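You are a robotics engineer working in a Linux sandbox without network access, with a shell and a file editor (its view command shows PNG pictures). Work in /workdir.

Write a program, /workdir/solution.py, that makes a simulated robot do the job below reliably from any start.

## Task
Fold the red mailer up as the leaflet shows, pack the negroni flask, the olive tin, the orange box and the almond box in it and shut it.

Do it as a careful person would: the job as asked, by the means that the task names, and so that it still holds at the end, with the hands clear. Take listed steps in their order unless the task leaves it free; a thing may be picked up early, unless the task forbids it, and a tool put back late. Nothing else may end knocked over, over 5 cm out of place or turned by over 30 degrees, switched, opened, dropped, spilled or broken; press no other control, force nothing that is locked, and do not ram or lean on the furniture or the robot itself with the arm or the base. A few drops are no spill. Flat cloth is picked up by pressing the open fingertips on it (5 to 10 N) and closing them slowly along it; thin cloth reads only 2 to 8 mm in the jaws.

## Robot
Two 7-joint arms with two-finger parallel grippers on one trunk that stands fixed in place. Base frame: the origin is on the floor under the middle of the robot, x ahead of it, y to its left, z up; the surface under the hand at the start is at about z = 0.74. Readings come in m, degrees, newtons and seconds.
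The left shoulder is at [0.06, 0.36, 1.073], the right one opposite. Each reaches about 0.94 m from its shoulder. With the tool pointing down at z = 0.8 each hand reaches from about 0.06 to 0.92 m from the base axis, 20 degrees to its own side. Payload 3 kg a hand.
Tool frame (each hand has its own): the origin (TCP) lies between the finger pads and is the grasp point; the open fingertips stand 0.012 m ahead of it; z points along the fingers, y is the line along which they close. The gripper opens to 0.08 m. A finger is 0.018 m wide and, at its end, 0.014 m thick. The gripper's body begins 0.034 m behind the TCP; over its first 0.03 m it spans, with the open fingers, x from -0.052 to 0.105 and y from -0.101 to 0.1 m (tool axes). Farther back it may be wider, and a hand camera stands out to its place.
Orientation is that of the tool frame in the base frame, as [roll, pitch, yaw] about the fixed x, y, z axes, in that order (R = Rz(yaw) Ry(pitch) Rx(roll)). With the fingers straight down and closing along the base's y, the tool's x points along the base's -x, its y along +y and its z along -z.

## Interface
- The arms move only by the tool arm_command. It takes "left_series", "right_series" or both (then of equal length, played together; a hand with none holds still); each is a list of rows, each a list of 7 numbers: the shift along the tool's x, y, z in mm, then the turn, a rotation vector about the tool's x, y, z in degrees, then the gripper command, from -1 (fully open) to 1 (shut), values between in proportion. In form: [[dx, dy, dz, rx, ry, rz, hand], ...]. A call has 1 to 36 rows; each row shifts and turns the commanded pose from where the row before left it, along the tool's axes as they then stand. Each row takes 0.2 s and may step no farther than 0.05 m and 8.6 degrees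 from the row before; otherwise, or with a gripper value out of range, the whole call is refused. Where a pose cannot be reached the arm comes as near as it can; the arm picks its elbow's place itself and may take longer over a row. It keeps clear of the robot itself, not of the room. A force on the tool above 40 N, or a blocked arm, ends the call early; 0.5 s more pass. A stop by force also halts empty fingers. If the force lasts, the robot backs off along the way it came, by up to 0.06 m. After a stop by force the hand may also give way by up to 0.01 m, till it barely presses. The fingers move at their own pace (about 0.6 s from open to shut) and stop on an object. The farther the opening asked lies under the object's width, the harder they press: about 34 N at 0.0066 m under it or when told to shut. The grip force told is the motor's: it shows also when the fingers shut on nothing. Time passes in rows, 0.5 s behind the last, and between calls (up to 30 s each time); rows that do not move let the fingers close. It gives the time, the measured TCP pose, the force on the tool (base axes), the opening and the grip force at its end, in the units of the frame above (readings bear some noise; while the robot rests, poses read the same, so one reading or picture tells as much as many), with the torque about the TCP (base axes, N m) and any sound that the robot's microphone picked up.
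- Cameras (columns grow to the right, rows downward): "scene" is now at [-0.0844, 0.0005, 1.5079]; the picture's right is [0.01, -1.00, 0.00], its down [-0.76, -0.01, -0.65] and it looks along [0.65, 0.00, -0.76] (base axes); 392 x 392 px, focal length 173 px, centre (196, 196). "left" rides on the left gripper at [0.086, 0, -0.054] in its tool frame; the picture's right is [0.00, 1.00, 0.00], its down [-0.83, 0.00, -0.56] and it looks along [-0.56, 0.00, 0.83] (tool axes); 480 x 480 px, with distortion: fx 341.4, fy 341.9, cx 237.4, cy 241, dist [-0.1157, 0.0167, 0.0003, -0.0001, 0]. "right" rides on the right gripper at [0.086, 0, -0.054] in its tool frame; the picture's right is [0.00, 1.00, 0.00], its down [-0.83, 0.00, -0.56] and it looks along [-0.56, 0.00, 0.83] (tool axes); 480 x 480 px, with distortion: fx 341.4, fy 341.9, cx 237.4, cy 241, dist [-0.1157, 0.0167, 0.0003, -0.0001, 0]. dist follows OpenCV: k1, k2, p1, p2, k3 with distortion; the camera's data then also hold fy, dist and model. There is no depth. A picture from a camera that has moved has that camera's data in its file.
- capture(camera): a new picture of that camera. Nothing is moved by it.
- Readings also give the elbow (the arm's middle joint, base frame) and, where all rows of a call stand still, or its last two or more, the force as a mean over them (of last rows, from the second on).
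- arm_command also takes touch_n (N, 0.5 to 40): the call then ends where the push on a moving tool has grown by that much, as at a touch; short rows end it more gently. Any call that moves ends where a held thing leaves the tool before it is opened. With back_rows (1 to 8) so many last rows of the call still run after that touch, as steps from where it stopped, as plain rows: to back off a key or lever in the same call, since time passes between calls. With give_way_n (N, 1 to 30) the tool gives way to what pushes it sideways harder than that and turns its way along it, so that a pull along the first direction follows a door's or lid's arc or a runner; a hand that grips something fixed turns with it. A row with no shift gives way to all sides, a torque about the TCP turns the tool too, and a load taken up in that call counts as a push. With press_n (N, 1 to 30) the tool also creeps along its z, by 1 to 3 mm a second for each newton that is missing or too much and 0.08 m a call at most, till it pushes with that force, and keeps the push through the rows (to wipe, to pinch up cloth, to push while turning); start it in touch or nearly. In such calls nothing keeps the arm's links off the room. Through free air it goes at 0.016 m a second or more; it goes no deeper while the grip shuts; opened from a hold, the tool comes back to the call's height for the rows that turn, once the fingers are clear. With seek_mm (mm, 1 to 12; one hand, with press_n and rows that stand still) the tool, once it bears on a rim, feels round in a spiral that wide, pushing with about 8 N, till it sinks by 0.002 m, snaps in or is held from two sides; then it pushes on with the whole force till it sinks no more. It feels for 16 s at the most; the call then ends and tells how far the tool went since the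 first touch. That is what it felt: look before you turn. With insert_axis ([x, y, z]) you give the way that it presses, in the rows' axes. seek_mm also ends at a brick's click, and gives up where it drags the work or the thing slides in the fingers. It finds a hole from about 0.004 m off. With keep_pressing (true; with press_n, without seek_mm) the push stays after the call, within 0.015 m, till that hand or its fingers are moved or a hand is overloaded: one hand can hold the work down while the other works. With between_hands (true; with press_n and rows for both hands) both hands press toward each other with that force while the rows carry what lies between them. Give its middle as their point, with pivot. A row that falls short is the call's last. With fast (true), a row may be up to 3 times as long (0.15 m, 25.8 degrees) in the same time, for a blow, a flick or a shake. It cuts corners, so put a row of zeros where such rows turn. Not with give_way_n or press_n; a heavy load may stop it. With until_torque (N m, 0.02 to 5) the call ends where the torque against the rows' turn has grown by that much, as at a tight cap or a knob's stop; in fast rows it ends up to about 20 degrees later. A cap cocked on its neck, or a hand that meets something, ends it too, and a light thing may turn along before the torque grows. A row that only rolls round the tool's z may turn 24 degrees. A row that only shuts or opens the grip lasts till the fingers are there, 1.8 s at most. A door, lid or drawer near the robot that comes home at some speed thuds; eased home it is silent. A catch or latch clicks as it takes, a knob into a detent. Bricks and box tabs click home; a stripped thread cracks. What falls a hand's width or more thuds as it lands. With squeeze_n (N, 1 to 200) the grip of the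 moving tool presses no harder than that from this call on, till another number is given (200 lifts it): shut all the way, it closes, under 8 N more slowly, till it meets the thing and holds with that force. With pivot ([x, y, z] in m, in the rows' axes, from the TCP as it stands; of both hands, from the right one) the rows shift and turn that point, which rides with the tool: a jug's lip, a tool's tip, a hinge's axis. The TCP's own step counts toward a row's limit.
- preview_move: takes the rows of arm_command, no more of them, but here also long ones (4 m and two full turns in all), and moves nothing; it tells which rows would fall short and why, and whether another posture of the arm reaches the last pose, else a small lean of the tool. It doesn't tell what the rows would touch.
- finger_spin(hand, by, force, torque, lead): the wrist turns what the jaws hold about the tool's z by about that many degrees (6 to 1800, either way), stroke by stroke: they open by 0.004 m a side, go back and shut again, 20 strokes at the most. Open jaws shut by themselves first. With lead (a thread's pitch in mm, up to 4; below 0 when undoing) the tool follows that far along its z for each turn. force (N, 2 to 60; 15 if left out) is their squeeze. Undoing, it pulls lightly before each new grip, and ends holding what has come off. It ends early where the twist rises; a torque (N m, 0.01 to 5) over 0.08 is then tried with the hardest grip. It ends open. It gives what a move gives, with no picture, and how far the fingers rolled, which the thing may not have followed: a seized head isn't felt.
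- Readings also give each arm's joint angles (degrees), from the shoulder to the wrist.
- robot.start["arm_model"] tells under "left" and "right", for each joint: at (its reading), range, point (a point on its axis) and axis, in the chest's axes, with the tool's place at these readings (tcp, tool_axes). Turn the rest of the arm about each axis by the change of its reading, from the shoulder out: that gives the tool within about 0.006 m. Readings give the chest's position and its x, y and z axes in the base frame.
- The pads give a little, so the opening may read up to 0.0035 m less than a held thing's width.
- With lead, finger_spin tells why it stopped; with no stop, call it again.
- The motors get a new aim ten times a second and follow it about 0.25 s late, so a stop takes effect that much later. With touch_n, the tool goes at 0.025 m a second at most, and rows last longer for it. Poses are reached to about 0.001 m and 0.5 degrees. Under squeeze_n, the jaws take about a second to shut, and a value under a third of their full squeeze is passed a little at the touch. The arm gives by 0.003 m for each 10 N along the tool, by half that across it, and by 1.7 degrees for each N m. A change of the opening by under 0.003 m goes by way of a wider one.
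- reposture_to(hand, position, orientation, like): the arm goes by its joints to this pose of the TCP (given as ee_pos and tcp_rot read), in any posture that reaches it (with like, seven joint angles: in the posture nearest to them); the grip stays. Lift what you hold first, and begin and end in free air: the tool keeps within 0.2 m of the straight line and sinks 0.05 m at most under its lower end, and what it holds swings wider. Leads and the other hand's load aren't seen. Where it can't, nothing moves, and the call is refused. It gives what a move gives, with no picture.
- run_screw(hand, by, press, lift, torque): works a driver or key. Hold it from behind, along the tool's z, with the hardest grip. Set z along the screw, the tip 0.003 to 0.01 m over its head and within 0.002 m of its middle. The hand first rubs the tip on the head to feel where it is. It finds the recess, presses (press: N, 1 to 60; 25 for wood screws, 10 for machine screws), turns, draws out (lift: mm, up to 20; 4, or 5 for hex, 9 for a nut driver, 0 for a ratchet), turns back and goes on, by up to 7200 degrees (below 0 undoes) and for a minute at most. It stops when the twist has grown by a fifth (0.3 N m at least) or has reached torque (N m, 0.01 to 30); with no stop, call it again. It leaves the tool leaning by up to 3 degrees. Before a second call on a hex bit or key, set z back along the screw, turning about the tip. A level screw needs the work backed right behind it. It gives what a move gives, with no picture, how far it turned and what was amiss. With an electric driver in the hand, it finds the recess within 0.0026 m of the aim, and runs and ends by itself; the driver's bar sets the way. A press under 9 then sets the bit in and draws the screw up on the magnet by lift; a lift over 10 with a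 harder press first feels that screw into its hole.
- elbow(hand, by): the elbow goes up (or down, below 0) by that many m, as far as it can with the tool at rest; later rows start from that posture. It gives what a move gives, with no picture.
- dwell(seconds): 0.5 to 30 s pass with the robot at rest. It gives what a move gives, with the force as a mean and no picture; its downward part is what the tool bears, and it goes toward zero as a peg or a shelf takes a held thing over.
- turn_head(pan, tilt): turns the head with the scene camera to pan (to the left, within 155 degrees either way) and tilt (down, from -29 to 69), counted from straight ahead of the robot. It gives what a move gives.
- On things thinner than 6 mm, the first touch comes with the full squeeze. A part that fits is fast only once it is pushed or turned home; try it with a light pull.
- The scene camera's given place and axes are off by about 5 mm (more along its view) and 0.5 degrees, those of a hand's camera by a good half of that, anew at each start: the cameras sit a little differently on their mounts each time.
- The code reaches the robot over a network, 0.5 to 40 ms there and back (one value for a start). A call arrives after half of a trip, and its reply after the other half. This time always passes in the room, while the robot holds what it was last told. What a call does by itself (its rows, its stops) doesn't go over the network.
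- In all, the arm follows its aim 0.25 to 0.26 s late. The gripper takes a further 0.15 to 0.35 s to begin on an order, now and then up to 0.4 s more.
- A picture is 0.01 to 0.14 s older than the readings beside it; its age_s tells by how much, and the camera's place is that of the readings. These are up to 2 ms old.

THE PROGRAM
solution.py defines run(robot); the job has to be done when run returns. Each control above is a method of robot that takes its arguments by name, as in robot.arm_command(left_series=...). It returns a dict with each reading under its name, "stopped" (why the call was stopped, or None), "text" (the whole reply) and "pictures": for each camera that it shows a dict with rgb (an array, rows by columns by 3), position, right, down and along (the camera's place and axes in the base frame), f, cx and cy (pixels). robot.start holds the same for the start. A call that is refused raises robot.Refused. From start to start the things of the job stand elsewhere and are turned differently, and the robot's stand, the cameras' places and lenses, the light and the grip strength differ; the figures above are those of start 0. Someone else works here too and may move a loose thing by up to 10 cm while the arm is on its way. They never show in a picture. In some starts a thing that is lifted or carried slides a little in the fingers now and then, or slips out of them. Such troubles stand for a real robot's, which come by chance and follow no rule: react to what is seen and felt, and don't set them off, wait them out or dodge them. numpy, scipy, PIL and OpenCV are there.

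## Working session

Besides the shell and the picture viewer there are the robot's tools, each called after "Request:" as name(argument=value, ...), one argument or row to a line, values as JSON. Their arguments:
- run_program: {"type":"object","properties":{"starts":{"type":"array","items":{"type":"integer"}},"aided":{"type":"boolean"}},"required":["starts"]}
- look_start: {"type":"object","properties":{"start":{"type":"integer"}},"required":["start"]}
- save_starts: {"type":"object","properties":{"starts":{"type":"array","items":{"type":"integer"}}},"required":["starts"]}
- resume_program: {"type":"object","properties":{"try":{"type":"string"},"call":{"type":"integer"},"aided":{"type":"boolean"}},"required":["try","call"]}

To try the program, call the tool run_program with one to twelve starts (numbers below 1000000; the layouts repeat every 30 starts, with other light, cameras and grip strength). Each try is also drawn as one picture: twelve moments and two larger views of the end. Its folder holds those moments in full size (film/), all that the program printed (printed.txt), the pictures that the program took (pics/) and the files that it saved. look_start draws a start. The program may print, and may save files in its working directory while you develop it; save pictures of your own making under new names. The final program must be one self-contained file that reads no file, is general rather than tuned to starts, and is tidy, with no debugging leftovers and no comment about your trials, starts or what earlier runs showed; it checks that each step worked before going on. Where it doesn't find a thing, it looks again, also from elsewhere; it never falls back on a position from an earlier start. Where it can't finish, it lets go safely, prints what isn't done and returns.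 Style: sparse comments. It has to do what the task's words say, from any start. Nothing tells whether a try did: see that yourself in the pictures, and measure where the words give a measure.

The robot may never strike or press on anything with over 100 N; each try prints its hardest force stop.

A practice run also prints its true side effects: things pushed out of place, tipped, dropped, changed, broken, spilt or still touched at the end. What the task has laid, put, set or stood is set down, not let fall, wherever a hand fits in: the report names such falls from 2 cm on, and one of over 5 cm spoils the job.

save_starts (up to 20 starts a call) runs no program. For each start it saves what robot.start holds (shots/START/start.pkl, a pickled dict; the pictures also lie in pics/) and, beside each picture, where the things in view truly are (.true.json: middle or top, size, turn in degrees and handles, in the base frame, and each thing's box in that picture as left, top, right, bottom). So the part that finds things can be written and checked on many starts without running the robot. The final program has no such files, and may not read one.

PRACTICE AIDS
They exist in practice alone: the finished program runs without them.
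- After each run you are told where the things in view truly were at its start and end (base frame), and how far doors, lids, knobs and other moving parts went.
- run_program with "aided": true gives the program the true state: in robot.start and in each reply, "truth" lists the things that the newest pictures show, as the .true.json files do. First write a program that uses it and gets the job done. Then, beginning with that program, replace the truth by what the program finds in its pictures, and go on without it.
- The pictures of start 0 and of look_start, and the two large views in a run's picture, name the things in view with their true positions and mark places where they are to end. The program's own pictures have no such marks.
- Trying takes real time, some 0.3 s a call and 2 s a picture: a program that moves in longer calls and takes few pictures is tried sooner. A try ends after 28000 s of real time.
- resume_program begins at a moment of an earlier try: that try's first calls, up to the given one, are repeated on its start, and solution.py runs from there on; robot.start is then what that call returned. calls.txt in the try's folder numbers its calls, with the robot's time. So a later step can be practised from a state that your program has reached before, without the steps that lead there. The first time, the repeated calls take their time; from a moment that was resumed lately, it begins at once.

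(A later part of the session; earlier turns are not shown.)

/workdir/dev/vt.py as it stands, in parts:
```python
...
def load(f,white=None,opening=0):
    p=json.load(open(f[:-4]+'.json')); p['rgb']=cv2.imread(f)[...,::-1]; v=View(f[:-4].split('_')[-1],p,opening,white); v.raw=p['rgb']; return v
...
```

```bash
cd /workdir; sed -n 300,395p src/e_job.py; cat dev/hook.py dev/b dev/tr dev/sides.py
```

```text
            skew = wrap(np.degrees(np.arctan2(*(spots[0] - spots[1])[1::-1])) - 90)
            stroke = np.clip(skew + turn, -50, 50) - skew
            reach = max(np.linalg.norm(spot - shoulder(hand)) for hand, spot in zip(HANDS, spots))
            cost = abs(turn - stroke) + 0.1 * abs(skew) + 20 * max(abs(skew) - 55, reach - 790, 0)
            choices.append((cost, spots - to_room(self.mailer, MIDDLE), skew, stroke))
        return min(choices, key=lambda choice: choice[0])[1:]

    def slide(self, via, goal, turn):
        """Both hands press on the blank, take its middle over via to goal and turn it meanwhile."""
        arms, start = self.arms, to_room(self.mailer, MIDDLE)
        spots, skew, turn = self.press_points(turn)

        def both(*course):
            ways = {hand: [] for hand in HANDS}
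            for (middle, share, z), (hand, spot) in itertools.product(course, zip(HANDS, spots)):
                azimuth = skew + turn * share - 90 * SIDE[hand]
                place = middle + rz(turn * share) @ spot - 5 * heading(azimuth) + z * UP
                ways[hand].append((place, tool(azimuth, 12, azimuth + 35 * SIDE[hand]), 0))
            return ways

        arms.move(**both((start, 0, 60), (start, 0, 14)))
        arms.move(**both((start, 0, 3)), step=2)
        try:
            arms.move(**both((via, 0, 3)), step=7)
            longest = max(np.linalg.norm(goal - via), 2.5 * abs(turn), 8)
            arms.move(**both(*[(via + (goal - via) * t, t, 3) for t in arc(0, longest, 6) / longest]))
            yaw = self.mailer[2] + turn
            self.mailer = np.array([*to_room((*goal[:2], yaw), -MIDDLE)[:2], yaw])
        except Failed as error:
            print(f"Sliding was cut short: {error}")
        arms.move(**{hand: [at(*arms.aim(hand)[0][:2], 40)] for hand in HANDS}, step=12)

    def bring_to_edge(self):
        yaw = self.edge[2] + 180
        hub = to_room(self.edge, (max(150, 530 - self.edge[0]), -25, 0))
        goal = to_room(self.edge, (47, -25, 0))
        calibrated = False
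        for _ in range(10):
            central = np.linalg.norm(to_room(self.mailer, MIDDLE) - hub) < 110
            self.look_at_blank(calibrate=central and not calibrated)
            calibrated |= central
            middle, turn = to_room(self.mailer, MIDDLE), wrap(yaw - self.mailer[2])
            depth, across, _ = to_local(self.edge, middle) - to_local(self.edge, goal)
            if abs(turn) < 4 and abs(depth) < 9 and abs(across) < 25:
                return
            if abs(turn) < 25 and calibrated:
                self.slide(middle, goal + (goal - middle) * (0.1 + 3 / np.hypot(depth, across)), 1.2 * turn)
            else:
                self.slide(hub, hub, turn)
        raise Failed("the blank won't slide into place")

    # -------- front and back wall

    def hold_flat(self, hand, x, y, azimuth, lean, opening, force):
        arms, z = self.arms, CARD + 9 * sind(lean)
        arms.go(hand, at(x, y, z + 25, tool(azimuth, lean), opening), at(x, y, z + 6))
        arms.go(hand, at(x, y, z + 0.5), step=2.5)
        arms.go(hand, at(x, y, z - force / 4), step=1.6)
        arms.bear_down(hand, force, 3)

    def ease_off(self, hand, lift=25):
        place = self.arms.place(hand)
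        self.arms.go(hand, at(*(place + 4 * UP)), step=4)
        self.arms.go(hand, at(*(place + lift * UP)))

    def fold_front(self):
        """The wall's end stands out over the table's edge, where a finger gets under it."""
        arms = self.arms
        arms.frame = self.mailer
        x = to_local(self.edge, to_room(self.mailer, (0, -105, 0)))[0] + 23

        def push(angle, radius=50):
            return behind_flap((x, -59), 270, angle, radius, np.interp(angle, [60, 120], [18, 22]))

        arms.move(left=[at(x, -140, 60, tool(270, 18), 0)], right=[at(-10, 40, 60, tool(90, 33), 80)])
        self.hold_flat("right", -12, 15, 90, 33, 80, 18)
        arms.go("left", at(x, -138, 0), push(-18, 68), push(-18, 56), step=15)
        arms.go("left", *[push(a, np.interp(a, [-18, 40], [56, 50])) for a in arc(-18, 120, 7)])
        arms.go("left", *map(push, arc(120, 151, 4)))
        arms.wait(2)
        arms.go("left", *map(push, arc(151, 70, 9)))
        self.ease_off("right")
        arms.move(left=[at(x, -110, 100, None, 36)], right=[at(-40, 100, 90, None, 0), at(-60, 200, 190, tool(90))])
        arms.reposture("left", at(-25, -62, 130, tool(180)))
        self.folds["front"] = 82
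        self.locate(self.look(), "front")
        if self.folds["front"] < 65:
            raise Failed("the front wall doesn't stay up")

    def pinch_front(self, hand, x, z, lean):
        arms, R = self.arms, tool(mirrored(SIDE[hand], 0), lean)
        y = -59 - z / np.tan(np.radians(min(self.folds["front"], 90)))
        place = np.array([x, y, z])
        arms.go(hand, (place - 55 * R[:, 2], R, 40), *PAUSE)
        arms.go(hand, at(x, y, z), step=20)
        arms.go(hand, at(x, -59, z, None, 12))


# ======== DEV HOOK
import pickle, sys, time
np.set_printoptions(suppress=True, linewidth=250)
_H=dict(n=0,saves={},job=None,truth=None,t0=time.time())
def _log(*a):
    with open('trace.txt','a') as f: f.write(re.sub(r'\[ ','[',re.sub(r' +',' ',' '.join(str(x) for x in a)))+'\n')
def _T():
    return {t['name'].replace('red mailer ',''):t for t in _H['truth'] or []}
def _where():
    f=sys._getframe(); out=[]
    while f:
        if isinstance(f.f_locals.get('self'),Job) and f.f_code.co_name[0] not in '_<': out.append(f'{f.f_code.co_name}:{f.f_lineno}')
        f=f.f_back
    return '<'.join(out[:2]) if out and out[0].split(':')[0] in ('hold_flat','ease_off','rise','set_down','bring') else out[0] if out else '-'
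class _Robot:
    def __init__(s,r): s.r=r; s.start=r.start; s.Refused=r.Refused; _H['truth']=r.start.get('truth')
    def __getattr__(s,name):
        def call(**k):
            q=getattr(s.r,name)(**k); _H['n']+=1; _H['truth']=q.get('truth') or _H['truth']; job=_H['job']
            if name in ('capture','preview_move'): return q
            A=job.arms; old=A.state; A.state=q; T=_T(); m=T.get('red mailer'); ab=lambda n:''.join(w[0] for w in n.split())
            hs=[h for h in HANDS if h+'_series' in k or k.get('hand')==h or np.linalg.norm(A.force(h))>3]
            t=' '.join(f"{h[0].upper()}{np.round(A.place(h)).astype(int)}F{np.round(A.force(h)).astype(int)}w{A.opening(h):.0f}" for h in hs)
            b=f"box{np.round(to_local(A.frame,np.array(m['centre'])*1000-[0,0,741])).astype(int)}{wrap(m['yaw']-A.frame[2]):+.0f}t{m['tilt']}" if m else ''
            a=' '.join(f"{ab(n)}={t['now']:.0f}" for n,t in sorted(T.items()) if 'now' in t and abs(t['now']-_H.setdefault('ang',{}).get(n,0))>2.5 and not _H['ang'].update({n:t['now']}))
            for n_ in THINGS:
                if n_ in T:
                    c=np.array(T[n_]['centre'])*1000-[0,0,740]
                    for h in hs:
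                        p_,R_=A.measured(h)
                        if np.linalg.norm(c-p_)<40 and A.opening(h)<60: a+=f" {n_[:3]}{np.round((c-p_)@R_).astype(int)}t{T[n_]['tilt']}"
            _log(_H['n'],_where(),t,b,a,*[l for l in q['text'].split('\n') if l.startswith('heard') or 'short' in l],('STOP '+q['stopped'][:90]) if q['stopped'] and 'as much' not in q['stopped'] else '')
            with open('joints.txt','a') as f: f.write(f"{_H['n']} {q['clock']:.0f}s {np.round(q['left_joint angles']).astype(int)} {np.round(q['right_joint angles']).astype(int)}\n")
            A.state=old; return q
        return call
_vinit=View.__init__
def _vi(s,hand,picture,opening,white=None):
    _vinit(s,hand,picture,opening,white); s.opening=opening; s.key=[float(x) for x in picture['position']]
View.__init__=_vi
def _ev(kind,views,**k):
    with open('events.pkl','ab') as f: pickle.dump(dict(kind=kind,n=_H['n'],views=[(v.hand,v.key,v.opening,v.white,v.mount.copy()) for v in views],truth=_T(),**k),f)
_fit=fit_mailer
def fit_mailer(views,pose,folds,loose=(),**k):
    r=_fit(views,pose,folds,loose,**k); m=_T().get('red mailer')
    e=f"err{np.round(to_local(r[0],np.array(m['centre'])*1000-[0,0,741])[:2],1)}{wrap(m['yaw']-r[0][2]):+.1f}" if m else np.round(r[0],1)
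    _log('  FIT',_H['n'],f'q={r[2]:.2f}',e,{n:round(r[1][n]) for n in loose},np.round(np.r_[views[0].mount,views[-1].mount],1) if k.get('calibrate') else '')
    _ev('fit',views,pose=pose,folds=dict(folds),loose=loose,r=r,k=k)
    return r
_find=find_thing
def find_thing(views,name,*a):
    r=_find(views,name,*a); t=_T().get(name); _ev('find',views,name=name,a=a,r=r)
    _log('  FIND',_H['n'],name,None if r is None else np.round(r),f"true {np.round(np.array(t['centre'])*1000-[0,0,740])} {t['yaw']} t{t['tilt']}" if t else ''); return r
def _save(job,i):
    _H['saves'][i]=dict(n=_H['n'],job={k:v for k,v in job.__dict__.items() if k not in('robot','arms')},aims=job.arms.aims,frame=job.arms.frame)
    pickle.dump(_H['saves'],open('state.pkl','wb'))
def run(robot):
    robot=_Robot(robot); job=_H['job']=Job(robot); first=0
    if RESUME:
        first,s=pickle.loads(bytes.fromhex(RESUME)); job.__dict__.update(s['job']); job.arms.aims=s['aims']; job.arms.frame=s['frame']; _H['n']=s['n']
    for i,(name,step) in list(enumerate(job.steps()))[first:LAST+1]:
        if SCENE and i>1: robot.capture(camera='scene')
        _save(job,i); _log('== STEP',i,name,'call',_H['n'],f"real {time.time()-_H['t0']:.0f}s robot {job.arms.state['clock']:.0f}s")
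        try: step()
        except (Failed,robot.Refused) as e:
            _log('== FAILED',e); print('FAILED',name,e); robot.capture(camera='scene'); job.look(); job.let_go(); return
    _save(job,LAST+1); _log('== DONE call',_H['n'],f"real {time.time()-_H['t0']:.0f}s robot {job.arms.state['clock']:.0f}s")
#!/bin/bash
# b [last step] [run step]   builds the dev solution; "b final" builds the plain one
cd /workdir; cat src/[a-e]_*.py > solution.py
[ "$1" = final ] && exit
cat dev/hook.py >> solution.py
echo "LAST=${1:-99}; SCENE=${SCENE:-1}; RESUME=None" >> solution.py
if [ -n "$2" ]; then python3 -c "
import pickle,glob,sys
s=pickle.load(open(glob.glob('runs/$2*/state.pkl')[0],'rb'))[$3]; print('resume at call',s['n'],file=sys.stderr)
print('RESUME=%r'%pickle.dumps(($3,s)).hex())" >> solution.py; fi
[ -n "$EXP" ] && cat $EXP >> solution.py
python3 -c "exec(open('solution.py').read())"
#!/bin/bash
# tr RUNPREFIX [from] [to]
cd /workdir; for d in runs/$1*; do echo "# $d"; awk -v a=${2:-0} -v b=${3:-99999} '{n=($1=="FIT"||$1=="FIND")?$2:$1} /^==/{print;next} n+0>=a&&n+0<=b' $d/trace.txt; done
import sys,glob,re
for d in sorted(glob.glob('/workdir/runs/'+sys.argv[1]+'*')):
    st={}; out=''
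    for l in open(d+'/trace.txt'):
        st.update({k:v for k,v in re.findall(r' (\w+)=(-?\d+)',l) if 'FIT' not in l})
        if l.startswith('== STEP 5'): s='r'; out+='\n R '
        if l.startswith('== STEP 6'): s='l'; out+='\n L '
        m=re.match(r'\d+ (roll_inner_wall|seat_tabs)',l)
        if m:
            h=re.search(s.upper()+r'\[(-?\d+) (-?\d+) (-?\d+)\]F\[(-?\d+) (-?\d+) (-?\d+)\]',l); b=re.search(r'box\[(-?\d+) (-?\d+)',l)
            t=f"{st.get(s+'wt')}/{st.get(s+'iw')}"
            if (h and t!=last) or 'click' in l: out+=f"{t}"+(f"({abs(int(h[1])-int(b[1]))},{h[3]},F{h[6]})" if h else '')+('* ' if 'click' in l else ' ')
            last=t
        else: last=''
    print(d[-11:],out)
```

```bash
cd /workdir; cat src/c_vision.py; ls runs | tail -15; nproc
```

```text
# ---------------------------------------------------------------- vision

class View:
    """A hand camera's picture, with its colours taken relative to the table's."""

    def __init__(self, hand, picture, opening, white=None):
        self.hand = hand
        self.position = np.array(picture["position"]) * 1000 - [0, 0, TABLE_Z]
        self.axes = np.array([picture[k] for k in ("right", "down", "along")])
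        self.focal = np.array([picture["f"], picture.get("fy", picture["f"])])
        self.middle = np.array([picture["cx"], picture["cy"]])
        self.dist = np.array(picture.get("dist", np.zeros(5)), float)
        self.mount = np.zeros(6)
        rgb = cv2.GaussianBlur(np.asarray(picture["rgb"], np.float32), (0, 0), 0.9)
        self.white = table_colour(rgb) if white is None else white
        self.rgb = rgb / self.white
        self.light = np.log(self.rgb.mean(2) + 6)
        r, g, b = np.log(self.rgb + 5).transpose(2, 0, 1)
        self.warm, self.cool = r - g, b - g
        self.red = np.clip(0.6 * self.warm + np.minimum(self.cool + 0.1, 0), 0, 0.45)
        rows, columns = np.mgrid[:rgb.shape[0], :rgb.shape[1]]
        below = rows - self.middle[1] - 0.25 * self.focal[1]
        beside = np.abs(columns - self.middle[0]) - 58 - 1.7 * opening
        self.clear = np.float32((below < 0) | (beside > 0.68 * below))

    def camera(self, mount=None):
        mount = self.mount if mount is None else mount
        return self.position + mount[:3] @ self.axes, turning(mount[3:]) @ self.axes

    def project(self, points, mount=None):
        position, axes = self.camera(mount)
        p = (points - position) @ axes.T
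        q = np.clip(p[..., :2] / np.maximum(p[..., 2:], 1), -1.6, 1.6)
        k1, k2, p1, p2, k3 = self.dist
        r2 = (q * q).sum(-1, keepdims=True)
        skew = r2 * [p2, p1] + 2 * q * (q @ [p2, p1])[..., None]
        return (q * (1 + r2 * (k1 + r2 * (k2 + r2 * k3))) + skew) * self.focal + self.middle

    def on_plane(self, pixels, z):
        q = ((pixels - self.middle) / self.focal).reshape(-1, 1, 2)
        q = cv2.undistortPoints(q, np.eye(3), self.dist)[:, 0]
        position, axes = self.camera()
        rays = np.c_[q, np.ones(len(q))] @ axes
        return position + rays * (z - position[2]) / np.minimum(rays[:, 2:], -1e-3)

    def coloured(self, name):
        """About 1 at the rim of that thing and more on it. Shade tints the table yellow."""
        yellow = 0.5 * self.warm - 0.85 * self.cool
        pink = 0.85 * self.warm + 0.5 * self.cool
        return {"negroni flask": np.maximum(pink / 0.25, yellow / 0.42),
                "olive tin": np.minimum(-pink / 0.17, 2 - np.abs(yellow - 0.1) / 0.5),
                "orange box": np.minimum(yellow / 0.42, 2 - pink / 0.6),
                "almond box": -yellow / 0.3}[name]


def table_colour(rgb):
    pixels = rgb[::4, ::4].reshape(-1, 3)
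    pixels = pixels[(pixels[:, 1] > np.percentile(pixels[:, 1], 60)) & (pixels.max(1) < 250)]
    return np.median(pixels / pixels[:, 1:2], 0).astype(np.float32)


def sample(image, pixels):
    flat = np.float32(pixels).reshape(-1, pixels.shape[-2], 2)
    values = cv2.remap(np.float32(image), flat, None, cv2.INTER_LINEAR)
    return values.reshape(pixels.shape[:-1])


def ground(xs, ys, z=0.0):
    return np.stack(np.broadcast_arrays(xs[:, None], ys[None], z), -1)


def silhouette(view, solids):
    """Points round the solids' outline as (corner, corner, share), with outward normals."""
    cover = np.zeros(view.light.shape, np.uint8)
    marks, normals, first = [], [], 0
    for solid in solids:
        corners = view.project(solid)
        hull = cv2.convexHull(np.float32(corners), returnPoints=False)[:, 0]
        cv2.fillPoly(cover, [np.int32(corners[hull] * 16)], 1, shift=4)
        for i, j in zip(hull, np.roll(hull, -1)):
            along = corners[j] - corners[i]
            n = int(np.linalg.norm(along) / 6)
            marks += [(first + i, first + j, (k + 0.5) / n) for k in range(n)]
            normals += [np.array([along[1], -along[0]]) / np.linalg.norm(along) for _ in range(n)]
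        first += len(solid)
    marks, normals = np.reshape(marks, (-1, 3)), np.reshape(normals, (-1, 2))
    if not len(marks):
        return marks, normals
    pixels = view.project(marked(np.vstack(solids), marks))
    around = pixels[:, None] + normals[:, None] * np.array([-6, 3.5, 7])[:, None]
    keep = (sample(cover, around)[:, 1:].max(1) < 0.5) & (sample(view.clear, around).min(1) > 0.9)
    return marks[keep], normals[keep]


def marked(corners, marks):
    share = marks[:, 2:]
    return corners[marks[:, 0].astype(int)] * (1 - share) + corners[marks[:, 1].astype(int)] * share


def edge_offsets(view, pixels, normals, reach):
    """How far along each normal the red ends, and whether it does at all."""
    steps = np.arange(-reach - 3, reach + 3.1, 0.5)
    line = pixels[:, None] + normals[:, None] * steps[:, None]
    profile = sample(view.red, line)
    drop = profile[:, :-12] - profile[:, 12:]
    fine = np.maximum(profile[:, 4:-8] - profile[:, 8:-4], 0)
    offsets = steps[6:-6]
    usable = (drop > 0.15) & (profile[:, 12:] < 0.2) & (sample(view.clear, line)[:, 12:] > 0.9)
    score = fine * usable * (1 - 0.5 * np.abs(offsets) / reach)
    weight = fine ** 2 * (np.abs(offsets - offsets[score.argmax(1)][:, None]) < 1.6)
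    return weight @ offsets / (weight.sum(1) + 1e-9), score.max(1) > 0.03


def fit_mailer(views, pose, folds, loose=(), calibrate=False, reaches=(16, 9, 5, 3)):
    """Moves the mailer's shape onto its outline in the pictures.

    Returns the pose, the folds with the loose ones measured, and the share of the outline
    that the pictures bear out. With calibrate, the views also learn their cameras' mounts.
    """
    prior = np.array([*pose, *(folds.get(name, 0) for name in loose)], float)
    spread = np.array([30, 30, 10] + [8] * len(loose))
    n = len(prior)
    if calibrate:
        prior = np.r_[prior, np.zeros(12)]
        spread = np.r_[spread, np.tile([3, 3, 5, 0.3, 0.3, 0.3], 2)]

    def angles(values):
        return {**folds, **dict(zip(loose, values[3:n]))}

    def mount(view, values):
        return values[n:].reshape(2, 6)[HANDS.index(view.hand)] if calibrate else view.mount

    def misses(values):
        corners = np.vstack(mailer_solids(values[:3], angles(values)))
        return np.concatenate([[]] + [
            ((view.project(marked(corners, marks), mount(view, values)) - seen) * normals).sum(1)
            for view, marks, normals, seen in edges])

    def cost(values, scale):
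        miss = misses(values)
        softened = np.sign(miss) * scale * np.sqrt(np.log1p((miss / scale) ** 2))
        return np.r_[softened, 1.5 * (values - prior) / spread]

    values = prior.copy()
    for reach in reaches:
        edges, expected = [], 0
        solids = mailer_solids(values[:3], angles(values))
        for view in views:
            marks, normals = silhouette(view, solids)
            if len(marks):
                pixels = view.project(marked(np.vstack(solids), marks))
                offsets, found = edge_offsets(view, pixels, normals, reach)
                seen = pixels + normals * offsets[:, None]
                edges.append((view, marks[found], normals[found], seen[found]))
                expected += len(marks)
        values = least_squares(cost, values, args=(reach / 3,), x_scale=spread, max_nfev=8).x
        for view in views:
            view.mount = mount(view, values)
    return values[:3], angles(values), (np.abs(misses(values)) < 2).sum() / max(expected, 40)


def search_blank(views, cell=4.0, half=66):
    """The best match of the flat blank in the views, taken as seen from above."""
    xs, ys = np.arange(50, 1150, cell), np.arange(-800, 800, cell)
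    votes = counts = 0
    for view in views:
        pixels = view.project(ground(xs, ys, CARD))
        seen = sample(view.clear, pixels)
        votes = votes + seen * (2 * sample(view.red > 0.24, pixels) - 1)
        counts = counts + seen
    red = np.float32(votes / np.maximum(counts, 1))
    best = (-np.inf, ROOM)
    for yaw in range(-180, 180, 4):
        stencil = np.zeros((2 * half + 1, 2 * half + 1), np.float32)
        for *_, outline in PANELS.values():
            corners = (np.array(outline) - MIDDLE[:2]) @ rz(yaw)[:2, :2].T / cell + half
            cv2.fillPoly(stencil, [np.int32(corners[:, ::-1] * 16)], 1, shift=4)
        stencil = 1.5 * stencil - 0.5 * cv2.dilate(stencil, np.ones((7, 7)))
        _, score, _, (j, i) = cv2.minMaxLoc(cv2.matchTemplate(red, stencil, cv2.TM_CCORR))
        if score > best[0]:
            best = score, (*to_room((xs[i + half], ys[j + half], yaw), -MIDDLE)[:2], yaw)
    return best[1]


def find_table(views):
    """The pose of the table's front edge at y = 0, and the table's span along that edge."""
    xs, ys = np.arange(200, 620, 1.0), np.arange(-480, 481, 6.0)
    points = []
    for view in views:
        pixels = view.project(ground(xs, ys))
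        light = sample(view.light, pixels)
        usable = (sample(view.clear, pixels) > 0.99) & (sample(view.red > 0.24, pixels) < 0.01)
        rise = (light[6:] - light[:-6]) * (usable[6:] & usable[:-6])
        rise = cv2.blur(rise, (1, 5))
        points += [(xs[i + 3], y) for y, i, top in zip(ys, rise.argmax(0), rise.max(0)) if top > 0.15]
    if len(points) < 30:
        return None
    x, y = np.array(points).T
    lines = [(at, slope) for slope in np.arange(-0.3, 0.3, 0.004) for at in (x - slope * y)[::4]]
    at, slope = max(lines, key=lambda line: (np.abs(x - line[0] - line[1] * y) < 4).sum())
    on = np.abs(x - at - slope * y) < 5
    if on.sum() < 30:
        return None
    slope, at = np.polyfit(y[on], x[on], 1)
    edge = (at, 0.0, -np.degrees(np.arctan(slope)))
    span = []
    for sign in (-1, 1):
        across = sign * np.arange(380, 760, 3.0)
        drops, counts = 0, 0
        for view in views:
            pixels = view.project(to_room(edge, ground(np.arange(20, 420, 5.0), across)))
            light, seen = sample(view.light, pixels), sample(view.clear, pixels) > 0.99
            seen = seen[:, 4:] & seen[:, :-4]
            drops = drops + (seen & (light[:, :-4] - light[:, 4:] > 0.15)).sum(0)
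            counts = counts + seen.sum(0)
        ends = (counts < 20) | (drops > 0.6 * counts)
        span.append(across[2 + (ends.argmax() if ends.any() else len(ends) - 1)])
    return edge, span


def blobs(view, name, hidden):
    """Outlines of patches of the thing's colour, each with the share of its rim that is blurred."""
    colour = np.float32(view.coloured(name))
    contrast = [cv2.morphologyEx(np.float32(image), cv2.MORPH_GRADIENT, np.ones((5, 5)))
                for image in (colour / 0.45, view.light / 0.3)]
    shown = view.clear.copy()
    for solid in hidden:
        hull = cv2.convexHull(np.int32(view.project(solid)))
        cv2.fillPoly(shown, [hull], 0)
        cv2.polylines(shown, [hull], True, 0, 5)
    inside = cv2.erode(view.clear, np.ones((5, 5)), borderValue=0)
    for level in (0.7, 1, 1.35, 1.7):
        mask = cv2.morphologyEx(np.uint8(colour * shown > level), cv2.MORPH_CLOSE, np.ones((5, 5)))
        for contour in cv2.findContours(mask, cv2.RETR_EXTERNAL, cv2.CHAIN_APPROX_NONE)[0]:
            rim = np.float32(contour[:, 0])
            if cv2.contourArea(cv2.convexHull(rim)) > 250 and sample(inside, rim).mean() > 0.93:
                yield rim, mask, (sample(np.maximum(*contrast), rim) < 1).mean()


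def find_thing(views, name, hidden, floor=0):
    """The pose of the thing where it lies flat outside the hidden solids, or None."""
    corners = thing_corners(name) + [0, 0, floor]
    length, width, height = THINGS[name]
    level = floor + height / 2
    label = prism(rectangle(-20, 4, -8, 8), floor + height, floor + height)
    ways = np.array([(cosd(a), sind(a)) for a in range(0, 360, 10)]).T
    best = (3.2, None)
    for view in views:
        for rim, mask, blurred in blobs(view, name, hidden):
            seen = view.on_plane(rim, level)[:, :2]
            middle, sides, yaw = cv2.minAreaRect(np.float32(seen))
            if not (-25 < max(sides) - length < 30 and -10 < min(sides) - width < 30):
                continue
            extents = (seen @ ways).max(0)

            def misses(values):
                outline = view.on_plane(view.project(to_room(values, corners)), level)
                return np.r_[(outline[:, :2] @ ways).max(0) + values[3] - extents, 2 * values[3]]

            for turn in range(0, 360 if name == "negroni flask" else 180, 90):
                result = least_squares(misses, [*middle, yaw + turn, 0], diff_step=1e-4, max_nfev=12)
                miss = np.sqrt(np.mean(result.fun ** 2)) + 6 * blurred
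                if name == "negroni flask":
                    miss += 2 * (sample(mask, view.project(to_room(result.x, label))).mean() > 0.8)
                if miss < best[0]:
                    best = miss, result.x[:3]
    return best[1]
068_start11
069_start11
070_start11
071_start11
072_start11
073_start11
074_start11
075_start0
075_start11
076_start0
076_start11
076_start17
076_start26
076_start3
076_start8
2
```

```bash
cd /workdir; python3 dev/sides.py 076; dev/tr 076_start0 | sed -n '/STEP 5/,$p' | cut -c1-190
```

```text
/076_start0 
 R 16/12(90,95,F0) 29/12(110,77,F2) 51/57(80,49,F3) 60/100(89,25,F2) 60/119(96,25,F5) 66/114(96,18,F24) 70/104(94,17,F28) 67/110(95,19,F0) 67/114(95,22,F-1) 71/109(95,18,F23) 65/109(93,23,F0) 65/115(96,21,F-1) 71/109(95,18,F24) 71/101(94,17,F25) 66/111(94,22,F0) 54/93(84,23,F0) 45/81(72,83,F-1) 
076_start11 
 R 14/12(91,95,F0) 25/12(113,78,F3) 49/59(79,49,F3) 77/82(90,25,F1) 69/111(96,24,F7) 80/100(96,17,F26)* 
 L 18/13(87,95,F0) 29/13(109,79,F3) 95/9(77,48,F1) 98/60(88,25,F2) 72/108(95,25,F7) 79/101(95,24,F6) 89/91(94,16,F21)* 
076_start17 
 R 16/13(88,95,F1) 28/13(109,77,F3) 61/49(77,48,F2) 67/92(88,26,F2) 67/114(94,24,F4) 76/104(94,17,F25) 82/97(93,16,F23)* 
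 L 15/12(91,95,F0) 26/12(112,78,F4) 95/9(79,47,F2) 98/59(88,25,F2) 90/73(90,25,F6) 71/109(95,21,F-1) 89/91(96,16,F20)* 
076_start26 
/076_start3 
 R 14/12(93,94,F1) 24/12(114,78,F4) 47/62(81,49,F4) 66/94(90,24,F2) 66/112(96,23,F6) 74/106(96,17,F26) 83/97(94,16,F25)* 
 L 16/13(90,94,F1) 26/13(113,78,F3) 97/9(77,46,F2) 97/62(88,23,F3) 75/106(95,25,F7) 81/100(95,24,F7)* 
/076_start8 
== STEP 5 fold the right side call 162 real 357s robot 237s
163 pinch_front:973 L[-83 -62 78]F[0 0 0]w40 box[0 0 0]-0t0 
164 pinch_front:974 L[-65 -61 26]F[0 0 0]w40 box[0 0 0]-0t0 
165 pinch_front:975 L[-65 -59 27]F[0 -1 0]w12 box[0 3 0]-1t0 
166 pinch_front:976 L[-65 -59 27]F[0 1 0]w3 box[-1 0 1]-0t0 bw=80 fw=90 
167 pinch_front:977 L[-65 -59 27]F[-1 0 1]w3 box[-1 0 1]-0t0 
168 take_hold:1051 R[-3 419 239]F[1 0 0]w0 box[-1 0 1]-0t0 
169 carry:992 L[-66 -59 29]F[0 1 0]w3 box[-1 0 2]-0t1 
170 carry:993 L[-56 66 31]F[-1 0 0]w3 box[-115 131 2]+90t2 bw=77 
171 carry:998 L[-64 -61 29]F[1 0 0]w3 box[0 -2 1]-0t1 
172 take_hold:1057 L[-65 -61 27]F[-2 -2 7]w3 box[-1 -2 1]-0t0 
173 take_hold:1058 L[-65 -60 27]F[0 -1 7]w3 R[139 -68 213]F[0 0 0]w0 box[-1 -1 1]-0t0 
 FIT 174 q=0.93 err[-0.5 -1.4]+0.9 {'back': 79} 
175 fold_ears:1067 L[-64 -61 27]F[1 0 8]w3 R[226 -1 90]F[0 0 0]w80 box[-1 -1 1]+1t0 
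176 fold_ears:1069 L[-64 -61 27]F[1 0 6]w3 R[139 -41 29]F[0 1 0]w80 box[-1 -1 1]+1t0 rbe=-17 
177 fold_ears:1070 L[-64 -61 27]F[0 0 6]w3 R[110 -5 26]F[1 0 0]w26 box[-2 0 1]+1t0 rfe=76 
178 fold_ears:1072 L[-64 -61 27]F[0 0 7]w2 R[164 -4 27]F[-1 -1 0]w30 box[-1 0 0]+1t0 rfe=37 
179 fold_ears:1069 L[-64 -61 27]F[2 0 6]w2 R[140 48 27]F[1 0 0]w80 box[-1 -1 1]+1t0 
180 fold_ears:1070 L[-64 -61 27]F[-1 0 5]w2 R[115 16 29]F[1 0 1]w26 box[-2 0 1]+1t0 rbe=65 
181 fold_ears:1072 L[-64 -61 27]F[0 -1 7]w2 R[164 11 26]F[0 -1 0]w30 box[-1 -1 0]+1t0 rbe=31 
182 fold_ears:1073 L[-64 -61 27]F[2 1 6]w2 R[136 6 27]F[0 0 1]w70 box[-1 -1 1]+1t0 rfe=41 
183 fold_ears:1074 L[-65 -61 27]F[-1 0 7]w2 R[90 1 27]F[3 0 1]w40 box[-3 0 1]+1t0 rbe=105 rfe=112 
184 fold_ears:1075 L[-65 -61 27]F[-2 0 9]w2 R[68 1 27]F[1 0 0]w54 box[-3 0 0]+1t0 rbe=141 rfe=152 
185 fold_ears:1076 L[-65 -61 27]F[-2 -1 7]w2 R[164 -1 27]F[0 0 0]w40 box[-2 0 1]+1t0 rbe=73 rfe=80 
186 raise_side:1092 L[-67 -66 46]F[0 0 -1]w2 R[247 2 15]F[0 0 1]w0 box[-2 -3 20]+1t8 fw=76 
187 raise_side:1094 R[204 -2 13]F[0 -1 0]w0 box[-2 -2 20]+1t8 
188 raise_side:1095 L[-63 -65 27]F[-1 -1 3]w2 box[0 -2 1]+1t0 fw=83 riw=5 row=10 rwt=6 
189 raise_side:1096 L[-63 -66 27]F[0 0 4]w3 R[158 -10 73]F[1 0 0]w0 box[1 -3 3]-0t2 rbe=77 rfe=84 row=56 
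190 raise_side:1097 L[-62 -62 27]F[0 -1 0]w3 box[1 -2 1]+1t0 fw=90 rfe=87 
191 raise_side:1098 R[110 -10 92]F[1 1 0]w0 box[1 -2 1]+1t0 rbe=89 row=87 
192 roll_inner_wall:1109 R[90 -10 95]F[3 1 0]w0 box[0 -1 1]+1t1 rbe=92 rfe=90 riw=12 row=90 rwt=16 
193 roll_inner_wall:1110 R[110 -6 77]F[1 -1 2]w54 box[0 -1 0]+1t0 rwt=29 
194 roll_inner_wall:1111 R[79 -5 49]F[0 0 3]w50 box[-1 -1 0]+1t0 rbe=98 riw=57 rwt=51 
195 roll_inner_wall:1114 L[-63 -62 29]F[-2 0 -2]w3 R[79 -5 49]F[1 0 4]w50 box[-1 0 2]+1t1 
196 roll_inner_wall:1115 L[-63 -62 31]F[0 0 -1]w40 box[0 0 0]+1t0 fw=82 rbe=95 rwt=54 
197 roll_inner_wall:1117 L[-123 133 125]F[0 0 0]w0 box[0 0 0]+1t0 lbe=-13 rbe=90 row=87 
198 roll_inner_wall:1119 L[-119 74 128]F[0 0 0]w0 box[0 -1 0]+1t0 bw=88 rwt=56 
199 roll_inner_wall:1120 R[91 -5 25]F[-1 0 2]w24 box[2 1 0]-0t0 riw=100 rwt=60 
200 seat_tabs:1134 R[95 -4 25]F[-3 0 5]w9 box[-1 1 1]-0t0 riw=119 row=90 
201 seat_tabs:1134 R[95 -4 25]F[-1 0 6]w9 box[-1 1 1]-0t0 
202 seat_tabs:1134 R[96 -3 18]F[2 -5 24]w10 box[0 2 1]-0t0 riw=114 rwt=66 
203 seat_tabs:1134 R[94 -3 17]F[2 -4 28]w14 box[0 2 0]-0t0 riw=104 rwt=70 
204 seat_tabs:1137 R[96 -5 19]F[0 0 0]w12 box[1 0 1]-0t0 riw=110 rwt=67 STOP stopped in row 5 (right hand): the held thing left the tool; the commanded pose is now the
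205 seat_tabs:1137 R[94 -4 22]F[1 0 0]w12 box[1 1 2]-0t1 
206 seat_tabs:1134 R[96 -6 22]F[-1 1 -1]w9 box[1 0 3]-0t0 riw=114 
207 seat_tabs:1134 R[96 -6 22]F[0 0 -1]w9 box[1 0 3]-0t1 
208 seat_tabs:1134 R[95 -3 18]F[4 -7 23]w10 box[0 2 1]-0t0 bw=91 riw=109 rwt=71 
209 seat_tabs:1134 R[94 -2 18]F[1 -5 25]w12 box[-1 2 0]-0t0 
210 seat_tabs:1137 R[94 -5 23]F[0 1 0]w12 box[1 0 3]-0t1 rwt=65 
211 seat_tabs:1134 R[96 -5 21]F[0 1 -1]w9 box[0 1 2]-0t0 riw=115 
212 seat_tabs:1134 R[96 -5 22]F[1 0 0]w9 box[1 0 3]-0t1 
213 seat_tabs:1134 R[94 -2 18]F[4 -6 24]w10 box[-1 3 1]-0t0 riw=109 rwt=71 
214 seat_tabs:1134 R[93 -2 17]F[3 -3 25]w17 box[-1 3 0]-0t0 riw=101 
215 seat_tabs:1137 R[95 -4 22]F[0 0 0]w12 box[1 1 2]-0t1 riw=111 rwt=66 
216 roll_inner_wall:1122 R[95 -4 22]F[0 0 0]w12 box[1 1 2]-0t1 
217 roll_inner_wall:1123 R[95 -4 23]F[0 0 0]w40 box[11 0 0]+1t0 bw=88 riw=93 row=88 rwt=54 
218 roll_inner_wall:1124 L[-121 75 129]F[-3 1 1]w0 R[96 -7 83]F[3 0 -1]w40 box[24 -6 30]-1t11 bw=91 riw=81 row=90 rwt=45 
219 roll_inner_wall:1125 L[-200 112 128]F[0 0 0]w0 box[-4 9 0]-5t0 bw=83 rbe=81 rfe=80 riw=68 row=51 rwt=40 
== FAILED the tabs don't click into their slots
223 let_go:1277 L[726 199 128]F[0 0 1]w20 box[619 4 0]-96t0 
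224 let_go:1279 L[725 275 177]F[-1 0 0]w20 box[619 4 0]-96t0 
225 let_go:1277 R[602 -94 84]F[0 1 0]w60 box[619 4 0]-96t0 
226 let_go:1279 R[603 -93 176]F[0 0 0]w60 box[619 4 0]-96t0 
```

```bash
cd /workdir; dev/tr 076_start11 | sed -n '/STEP 5/,/STEP 7/p' | grep -E 'roll_inner|seat_tabs|raise_side|STEP' | cut -c1-190
```

```text
== STEP 5 fold the right side call 152 real 341s robot 224s
176 raise_side:1092 L[-67 -66 47]F[0 -1 0]w3 R[246 0 15]F[0 0 2]w0 box[0 -4 20]+0t8 bw=74 fw=77 lbe=-15 
177 raise_side:1094 R[205 1 15]F[0 0 0]w0 box[-1 -3 20]+1t8 
178 raise_side:1095 L[-65 -63 28]F[0 -2 7]w3 box[-1 0 1]+0t0 fw=84 riw=5 row=10 rwt=6 
179 raise_side:1096 L[-66 -63 27]F[-1 -2 8]w3 R[159 -12 74]F[1 1 0]w0 box[-1 -1 3]+0t3 fw=87 rfe=85 row=55 
180 raise_side:1097 L[-66 -60 28]F[-1 -1 6]w3 box[-1 -1 2]+0t1 fw=92 rfe=88 
181 raise_side:1098 L[-66 -60 28]F[1 0 6]w3 R[111 -9 92]F[1 1 1]w0 box[-1 -1 1]+0t0 rbe=88 row=86 
182 roll_inner_wall:1109 L[-66 -60 28]F[0 -2 9]w3 R[89 -9 95]F[2 0 0]w0 box[-2 0 1]+1t0 rbe=91 riw=12 row=90 rwt=14 
183 roll_inner_wall:1110 L[-66 -60 28]F[-1 -1 6]w3 R[110 -4 78]F[1 -1 3]w54 box[-3 1 0]+1t0 rwt=25 
184 roll_inner_wall:1111 L[-66 -60 28]F[0 1 6]w3 R[76 -4 49]F[0 0 3]w50 box[-3 1 0]+1t0 rbe=97 riw=59 rwt=49 
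185 roll_inner_wall:1114 L[-66 -60 28]F[0 1 -1]w3 box[-3 1 0]+1t0 
186 roll_inner_wall:1115 L[-66 -61 28]F[0 -1 0]w40 box[-3 0 0]+1t0 fw=84 
187 roll_inner_wall:1117 L[-123 136 126]F[0 0 0]w0 box[-3 0 0]+1t0 rbe=88 row=86 rwt=52 
188 roll_inner_wall:1119 L[-120 72 128]F[0 0 0]w0 box[-2 -1 0]+1t0 bw=89 
189 roll_inner_wall:1120 R[89 -4 25]F[1 0 1]w24 box[-1 1 0]+1t0 riw=82 rwt=77 
190 seat_tabs:1134 R[94 -5 24]F[-2 -1 7]w9 box[-2 1 1]+0t0 riw=111 row=90 rwt=69 
191 seat_tabs:1134 R[94 -5 24]F[-1 0 7]w10 box[-2 1 1]+0t0 
192 seat_tabs:1134 R[94 -3 17]F[1 -6 26]w10 box[-2 1 2]+0t1 riw=100 rwt=80 heard: click, click 
193 roll_inner_wall:1122 R[95 -6 21]F[0 0 0]w10 box[0 -1 5]+0t1 
194 roll_inner_wall:1123 R[95 -6 22]F[0 -1 0]w40 box[1 -1 1]+0t0 
195 roll_inner_wall:1124 R[95 -4 85]F[0 0 0]w40 box[1 -1 1]+0t0 
196 roll_inner_wall:1125 L[-199 110 126]F[0 1 0]w0 box[1 -1 0]+0t0 
== STEP 6 fold the left side call 201 real 502s robot 318s
222 raise_side:1092 L[-246 1 16]F[0 1 1]w0 R[62 -64 50]F[0 0 -1]w3 box[3 -1 34]+0t9 
223 raise_side:1094 L[-207 0 14]F[-1 0 0]w0 box[2 -1 34]+0t9 
224 raise_side:1095 R[57 -62 29]F[2 -2 9]w3 box[0 0 7]+0t6 liw=5 low=9 lwt=5 
225 raise_side:1096 L[-158 -11 73]F[0 0 -2]w0 R[57 -62 29]F[1 -1 10]w3 box[-1 -1 5]+1t4 lbe=86 lfe=86 low=56 
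226 raise_side:1097 R[57 -59 30]F[1 -2 7]w3 box[-1 0 0]+0t0 
227 raise_side:1098 L[-109 -11 92]F[-2 0 0]w0 R[57 -59 30]F[0 0 6]w3 box[-1 0 1]+0t0 lfe=89 low=88 
228 roll_inner_wall:1109 L[-88 -11 95]F[-3 0 0]w0 R[57 -59 30]F[1 1 6]w3 box[-1 1 0]+0t0 liw=13 low=90 lwt=18 
229 roll_inner_wall:1110 L[-109 -6 79]F[-1 0 3]w54 R[57 -59 29]F[1 1 8]w3 box[0 1 0]+0t0 lbe=90 lwt=29 
230 roll_inner_wall:1111 L[-77 -6 48]F[1 -1 1]w50 R[57 -59 29]F[1 1 6]w3 box[0 1 0]+0t0 liw=9 lwt=95 
231 roll_inner_wall:1114 R[57 -60 29]F[0 1 0]w3 box[0 0 0]+0t0 
232 roll_inner_wall:1115 R[57 -60 30]F[-1 -1 -1]w40 box[0 0 0]-1t0 
233 roll_inner_wall:1117 R[122 134 127]F[0 0 -1]w0 box[1 0 0]+0t0 low=88 lwt=98 
234 roll_inner_wall:1119 R[123 74 128]F[1 0 0]w0 box[0 -1 0]-1t0 
235 roll_inner_wall:1120 L[-88 -6 25]F[1 0 2]w24 box[0 -1 0]-1t0 liw=60 
236 seat_tabs:1134 L[-94 -5 25]F[0 0 7]w9 box[1 0 2]+0t1 liw=108 lwt=72 rlw=4 
237 seat_tabs:1134 L[-94 -5 24]F[0 -1 6]w10 box[1 0 2]+0t1 liw=101 lwt=79 
238 seat_tabs:1134 L[-93 -5 16]F[-6 -9 21]w10 box[1 0 1]+0t0 liw=91 lwt=89 heard: click, click 
239 roll_inner_wall:1122 L[-93 -6 21]F[-1 0 -1]w10 box[2 -1 5]+0t0 
240 roll_inner_wall:1123 L[-93 -6 22]F[0 0 0]w40 box[1 -2 0]-2t0 
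241 roll_inner_wall:1124 L[-94 -4 85]F[0 0 0]w40 box[0 -2 0]-2t0 
242 roll_inner_wall:1125 R[199 109 128]F[-1 0 0]w0 box[0 -2 0]-2t0 
== STEP 7 pack the four things call 247 real 655s robot 401s
```

```bash
cd /workdir; dev/tr 076_start26 | cut -c1-170 | tail -32; echo; dev/tr 076_start8 | sed -n '/STEP 4/,$p' | cut -c1-170
```

```text
44 rise:752<pick:786 L[544 457 115]F[1 0 0]w70 box[697 -198 0]+81t0 
45 pick:790 L[610 150 115]F[0 0 0]w72 box[697 -198 0]+81t0 
 FIND 46 olive tin [610. 156. 71.] true [609. 154. 9.] -106.0 t0
47 pick:800 L[611 155 37]F[0 0 1]w72 box[697 -198 0]+81t0 
48 pick:801 L[609 156 9]F[0 0 0]w72 box[697 -198 0]+81t0 
49 pick:802 L[609 156 9]F[0 0 0]w46 box[697 -198 0]+81t0 oli[-2 0 0]t0 
50 pick:803 L[609 156 9]F[0 0 1]w46 box[697 -198 0]+81t0 oli[-2 0 0]t0 
51 bring:810<pick:804 L[610 156 35]F[0 -1 -1]w46 box[697 -198 0]+81t0 oli[-3 0 -1]t0 
52 bring:810<put_aside:842 L[674 455 38]F[-1 0 0]w46 box[697 -198 0]+81t0 oli[-2 0 3]t1 
53 set_down:819<put_aside:843 L[674 456 12]F[0 1 0]w46 box[697 -198 0]+81t0 oli[-2 0 2]t1 
54 set_down:820<put_aside:843 L[673 454 12]F[0 -1 0]w71 box[697 -198 0]+81t0 
55 rise:752<put_aside:848 L[672 455 116]F[0 -1 0]w71 box[697 -198 0]+81t0 
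 FIND 56 olive tin [675. 454. 1.] true [676. 456. 9.] 0.0 t0
== STEP 2 bring the blank to the table's edge call 57 real 118s robot 86s
58 look_at_blank:869 L[640 56 215]F[0 0 1]w0 R[641 -275 216]F[0 0 0]w0 box[697 -198 0]+81t0 
 FIT 60 q=0.89 err[0.2 -2.9]-0.1 {} 
61 slide:900 L[713 -77 15]F[0 0 0]w0 R[674 -318 13]F[0 0 0]w0 box[697 -198 0]+81t0 
62 slide:901 L[714 -77 6]F[1 0 2]w0 R[675 -319 5]F[-1 1 4]w0 box[697 -198 0]+81t0 
63 slide:903 L[701 89 6]F[-1 -2 4]w0 R[660 -156 5]F[0 -3 8]w0 box[687 -44 0]+82t0 
64 slide:905 L[568 98 6]F[0 0 2]w0 R[757 -62 5]F[0 -2 7]w0 box[695 33 0]+126t0 
65 slide:910 L[568 98 42]F[0 0 1]w0 R[755 -62 39]F[0 0 1]w0 box[694 33 0]+126t0 
66 look_at_blank:869 L[578 141 216]F[0 1 0]w0 R[577 -187 215]F[1 1 0]w0 box[694 33 0]+126t0 
69 look_at_blank:869 L[673 143 214]F[0 -1 0]w0 R[673 -188 215]F[0 0 0]w0 box[694 33 0]+126t0 
72 look_at_blank:869 L[625 142 216]F[0 -1 0]w0 R[625 -188 214]F[0 0 0]w0 box[694 33 0]+126t0 
 FIT 74 q=0.80 err[-0.9 -1.6]+0.0 {} 
 FIT 74 q=0.97 err[-0.8 -0.8]+0.2 {} [-0.6 1.7 4.6 0.6 -0.2 -0.4 -0.6 -2.3 10.4 0. 0.5 -0.2]
75 slide:900 L[766 59 75]F[0 0 -1]w0 R[578 -98 36]F[0 0 0]w0 box[694 33 0]+126t0 left hand out of reach, approached as far as the arm can: row 8 (row 8: the arm is stretc
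== FAILED the left hand fell short of its aim
79 let_go:1277 L[766 59 75]F[0 0 0]w20 box[694 33 0]+126t0 
80 let_go:1279 L[767 61 89]F[0 0 -1]w20 box[694 33 0]+126t0 left hand out of reach, approached as far as the arm can: row 4 (row 4: the arm is stretched; short by 0.006 m
81 let_go:1277 R[578 -98 36]F[0 0 0]w20 box[694 33 0]+126t0 
82 let_go:1279 R[571 -116 124]F[0 0 0]w20 box[694 33 0]+126t0 

== STEP 4 fold the back wall call 124 real 268s robot 186s
125 pinch_front:973 L[-25 -62 83]F[-1 1 1]w40 box[-1 -1 0]-0t0 
126 pinch_front:974 L[-26 -62 26]F[0 1 0]w40 box[-1 -1 0]-0t0 
127 pinch_front:975 L[-25 -60 26]F[0 1 -1]w12 box[0 1 1]-0t0 
128 pinch_front:976 L[-25 -60 26]F[-1 1 0]w2 box[-1 0 1]+1t0 fw=90 
129 pinch_front:977 L[-25 -60 26]F[0 -1 0]w2 box[-1 0 1]+1t0 
130 fold_back:1005 R[-60 240 159]F[0 1 0]w0 box[-1 0 1]+1t0 
131 carry:992 L[-24 -60 29]F[0 0 -1]w2 box[-1 0 2]+1t1 
132 carry:993 L[-42 -152 28]F[1 0 0]w2 box[-18 -94 1]-0t1 
133 carry:998 L[-24 -60 27]F[0 1 1]w2 box[-1 -1 1]+1t0 
134 fold_back:1019 L[-24 -86 132]F[0 0 0]w2 R[-39 309 53]F[1 1 1]w0 box[-1 -11 106]+0t6 fw=41 
135 fold_back:1021 box[-1 -10 106]+0t6 
136 fold_back:1022 R[-40 265 53]F[1 1 -1]w0 box[-1 -10 107]+0t6 
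137 fold_back:1023 L[-26 -62 27]F[-1 -3 0]w2 R[-39 266 53]F[0 3 0]w0 box[-3 -3 9]+1t8 bw=4 fw=97 l=4 
138 unpinch:982 L[-26 -61 27]F[0 0 0]w55 box[-3 -5 9]+1t9 fw=80 
139 unpinch:984 L[-24 -71 88]F[0 0 0]w55 box[-3 -5 9]+1t9 
140 fold_back:1025 L[-152 -21 89]F[0 0 -1]w30 box[-3 -7 9]+1t9 
141 hold_flat:935<fold_back:1026 L[-150 -20 13]F[2 -1 2]w30 box[-2 -7 5]+1t4 
142 hold_flat:936<fold_back:1026 L[-151 -21 9]F[1 1 3]w30 box[-3 -8 5]+1t1 l=7 
143 hold_flat:937<fold_back:1026 L[-151 -21 8]F[4 -1 13]w30 box[-3 -9 2]+1t0 
144 hold_flat:938<fold_back:1026 L[-151 -21 8]F[5 -1 15]w30 box[-3 -9 2]+1t0 
145 hold_flat:938<fold_back:1026 L[-151 -21 8]F[6 -2 16]w30 box[-3 -8 1]+1t0 
146 fold_back:1027 L[-152 -21 8]F[5 -1 17]w30 R[-39 237 114]F[0 2 0]w0 box[-4 -9 5]+1t1 lwt=3 l=12 tf=3 
147 fold_back:1028 L[-152 -21 8]F[5 -1 17]w30 R[-40 34 41]F[0 2 3]w0 box[-4 -9 0]+1t0 bw=120 l=15 
148 fold_back:1029 L[-152 -22 8]F[1 -2 16]w30 R[-39 21 35]F[3 6 6]w0 box[-4 -13 0]-1t0 bw=135 llw=-15 l=6 tf=0 
149 fold_back:1030 L[-152 -22 8]F[0 -3 15]w30 R[-40 13 25]F[9 6 27]w0 box[-4 -13 0]-1t0 bw=151 fw=77 lbe=-34 llw=-2 rbe=-34 
150 fold_back:1031 L[-152 -22 8]F[3 -3 17]w30 R[-39 122 162]F[0 0 0]w0 box[-4 -13 1]-1t0 bw=129 lbe=-14 l=17 
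151 ease_off:942<fold_back:1032 L[-152 -22 11]F[1 1 1]w30 box[-3 -14 0]+0t0 bw=126 
152 ease_off:943<fold_back:1032 L[-151 -22 32]F[0 1 1]w30 box[-4 -21 0]+7t0 bw=112 
153 fold_back:1033 L[-169 -37 92]F[-1 1 0]w30 R[-40 148 205]F[0 -1 1]w0 box[-5 -23 0]+9t0 bw=85 left hand out of reach, approached as far as the arm can: row 3 (row 3: th
== FAILED the left hand fell short of its aim
157 let_go:1277 L[712 155 93]F[0 0 0]w50 box[548 142 0]-171t0 
158 let_go:1279 L[713 156 96]F[0 0 0]w50 box[548 142 0]-171t0 left hand out of reach, approached as far as the arm can: row 2 (row 2: the arm is stretched; short by 0.007
159 let_go:1277 R[583 -28 205]F[0 0 0]w20 box[548 142 0]-171t0 
160 let_go:1279 R[582 -77 283]F[0 0 0]w20 box[548 142 0]-171t0 
```

```bash
cd /workdir; python3 - <<'E'
import json,glob,numpy as np
for s in range(30):
    T={}
    for f in glob.glob(f'shots/{s}/pics/*.true.json'):
        d=json.load(open(f)); 
        L=d if isinstance(d,list) else d.get('things',d)
        for t in L: T[t['name']]=t
    m=T.get('red mailer')
    o=f"{s:2d} "
    if m: o+=f"M({m['centre'][0]*1000:.0f},{m['centre'][1]*1000:.0f},{m['yaw']:.0f}) "
    for n in ("negroni flask","olive tin","orange box","almond box"):
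        if n in T: o+=f"{n[:3]}({T[n]['centre'][0]*1000:.0f},{T[n]['centre'][1]*1000:.0f}) "
    for n in T:
        if 'table' in n or 'leaf' in n: o+=f"{n[:5]}({T[n]['centre'][0]*1000:.0f},{T[n]['centre'][1]*1000:.0f},{T[n].get('yaw')}) "
    print(o)
E
```

```text
 0 M(696,-77,114) neg(589,377) oli(703,253) ora(607,-485) alm(620,-364) 
 1 M(524,119,-124) neg(482,385) oli(627,371) ora(628,-357) alm(502,-233) 
 2 M(454,-107,-91) neg(493,258) oli(633,197) ora(477,-439) alm(674,-435) 
 3 M(534,-81,-38) neg(605,351) oli(516,182) ora(685,-347) alm(450,-316) 
 4 M(663,60,74) neg(754,317) oli(753,450) ora(559,-325) alm(688,-201) 
 5 M(530,-36,153) neg(469,287) oli(678,280) ora(753,-289) alm(470,-420) 
 6 M(598,-64,-114) neg(692,310) oli(812,279) ora(808,-352) alm(588,-369) 
 7 M(668,-166,-3) neg(498,148) oli(628,185) ora(712,-486) alm(626,-362) 
 8 M(597,-49,-116) neg(632,280) oli(889,238) ora(804,-325) alm(596,-473) 
 9 M(558,-69,-113) neg(620,362) oli(677,205) ora(712,-360) alm(505,-383) 
10 M(577,24,-122) neg(716,309) oli(575,299) ora(739,-256) alm(623,-301) 
11 M(482,-16,-97) neg(531,361) oli(663,245) ora(517,-364) alm(693,-383) 
12 M(505,55,-107) neg(600,336) oli(757,274) ora(639,-250) alm(459,-272) 
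13 M(539,25,-110) neg(726,251) oli(629,337) ora(618,-362) alm(480,-393) 
14 M(511,-52,-86) neg(588,373) oli(765,184) ora(582,-336) alm(712,-239) 
15 M(494,-79,-89) neg(483,219) oli(688,105) ora(537,-531) alm(507,-377) 
16 M(484,-66,-89) neg(538,268) oli(625,176) ora(506,-338) alm(475,-489) 
17 M(614,-158,-89) neg(583,148) oli(763,81) ora(796,-448) alm(692,-440) 
18 M(525,-13,-118) neg(436,285) oli(523,274) ora(414,-340) alm(652,-284) 
19 M(624,-98,138) neg(548,143) oli(628,234) ora(726,-370) alm(581,-451) 
20 M(550,12,-118) neg(655,390) oli(744,269) ora(597,-293) alm(615,-420) 
21 M(565,-113,-109) neg(532,224) oli(709,163) ora(777,-347) alm(589,-538) 
22 M(557,-22,-168) neg(416,326) oli(640,281) ora(397,-212) alm(386,-331) 
23 M(539,-25,-79) neg(499,277) oli(609,222) ora(834,-360) alm(754,-286) 
24 M(545,-141,-107) neg(567,250) oli(719,113) ora(533,-511) alm(647,-423) 
25 M(582,-57,-54) neg(597,500) oli(789,296) ora(715,-324) alm(572,-295) 
26 M(697,-198,81) neg(844,192) oli(609,154) ora(611,-526) alm(534,-394) 
27 M(537,-193,-79) neg(492,279) oli(630,131) ora(735,-383) alm(580,-496) 
28 M(553,53,-89) neg(751,405) oli(704,268) ora(647,-288) alm(754,-207) 
29 M(465,74,-83) neg(449,361) oli(660,369) ora(750,-156) alm(497,-370) 
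```

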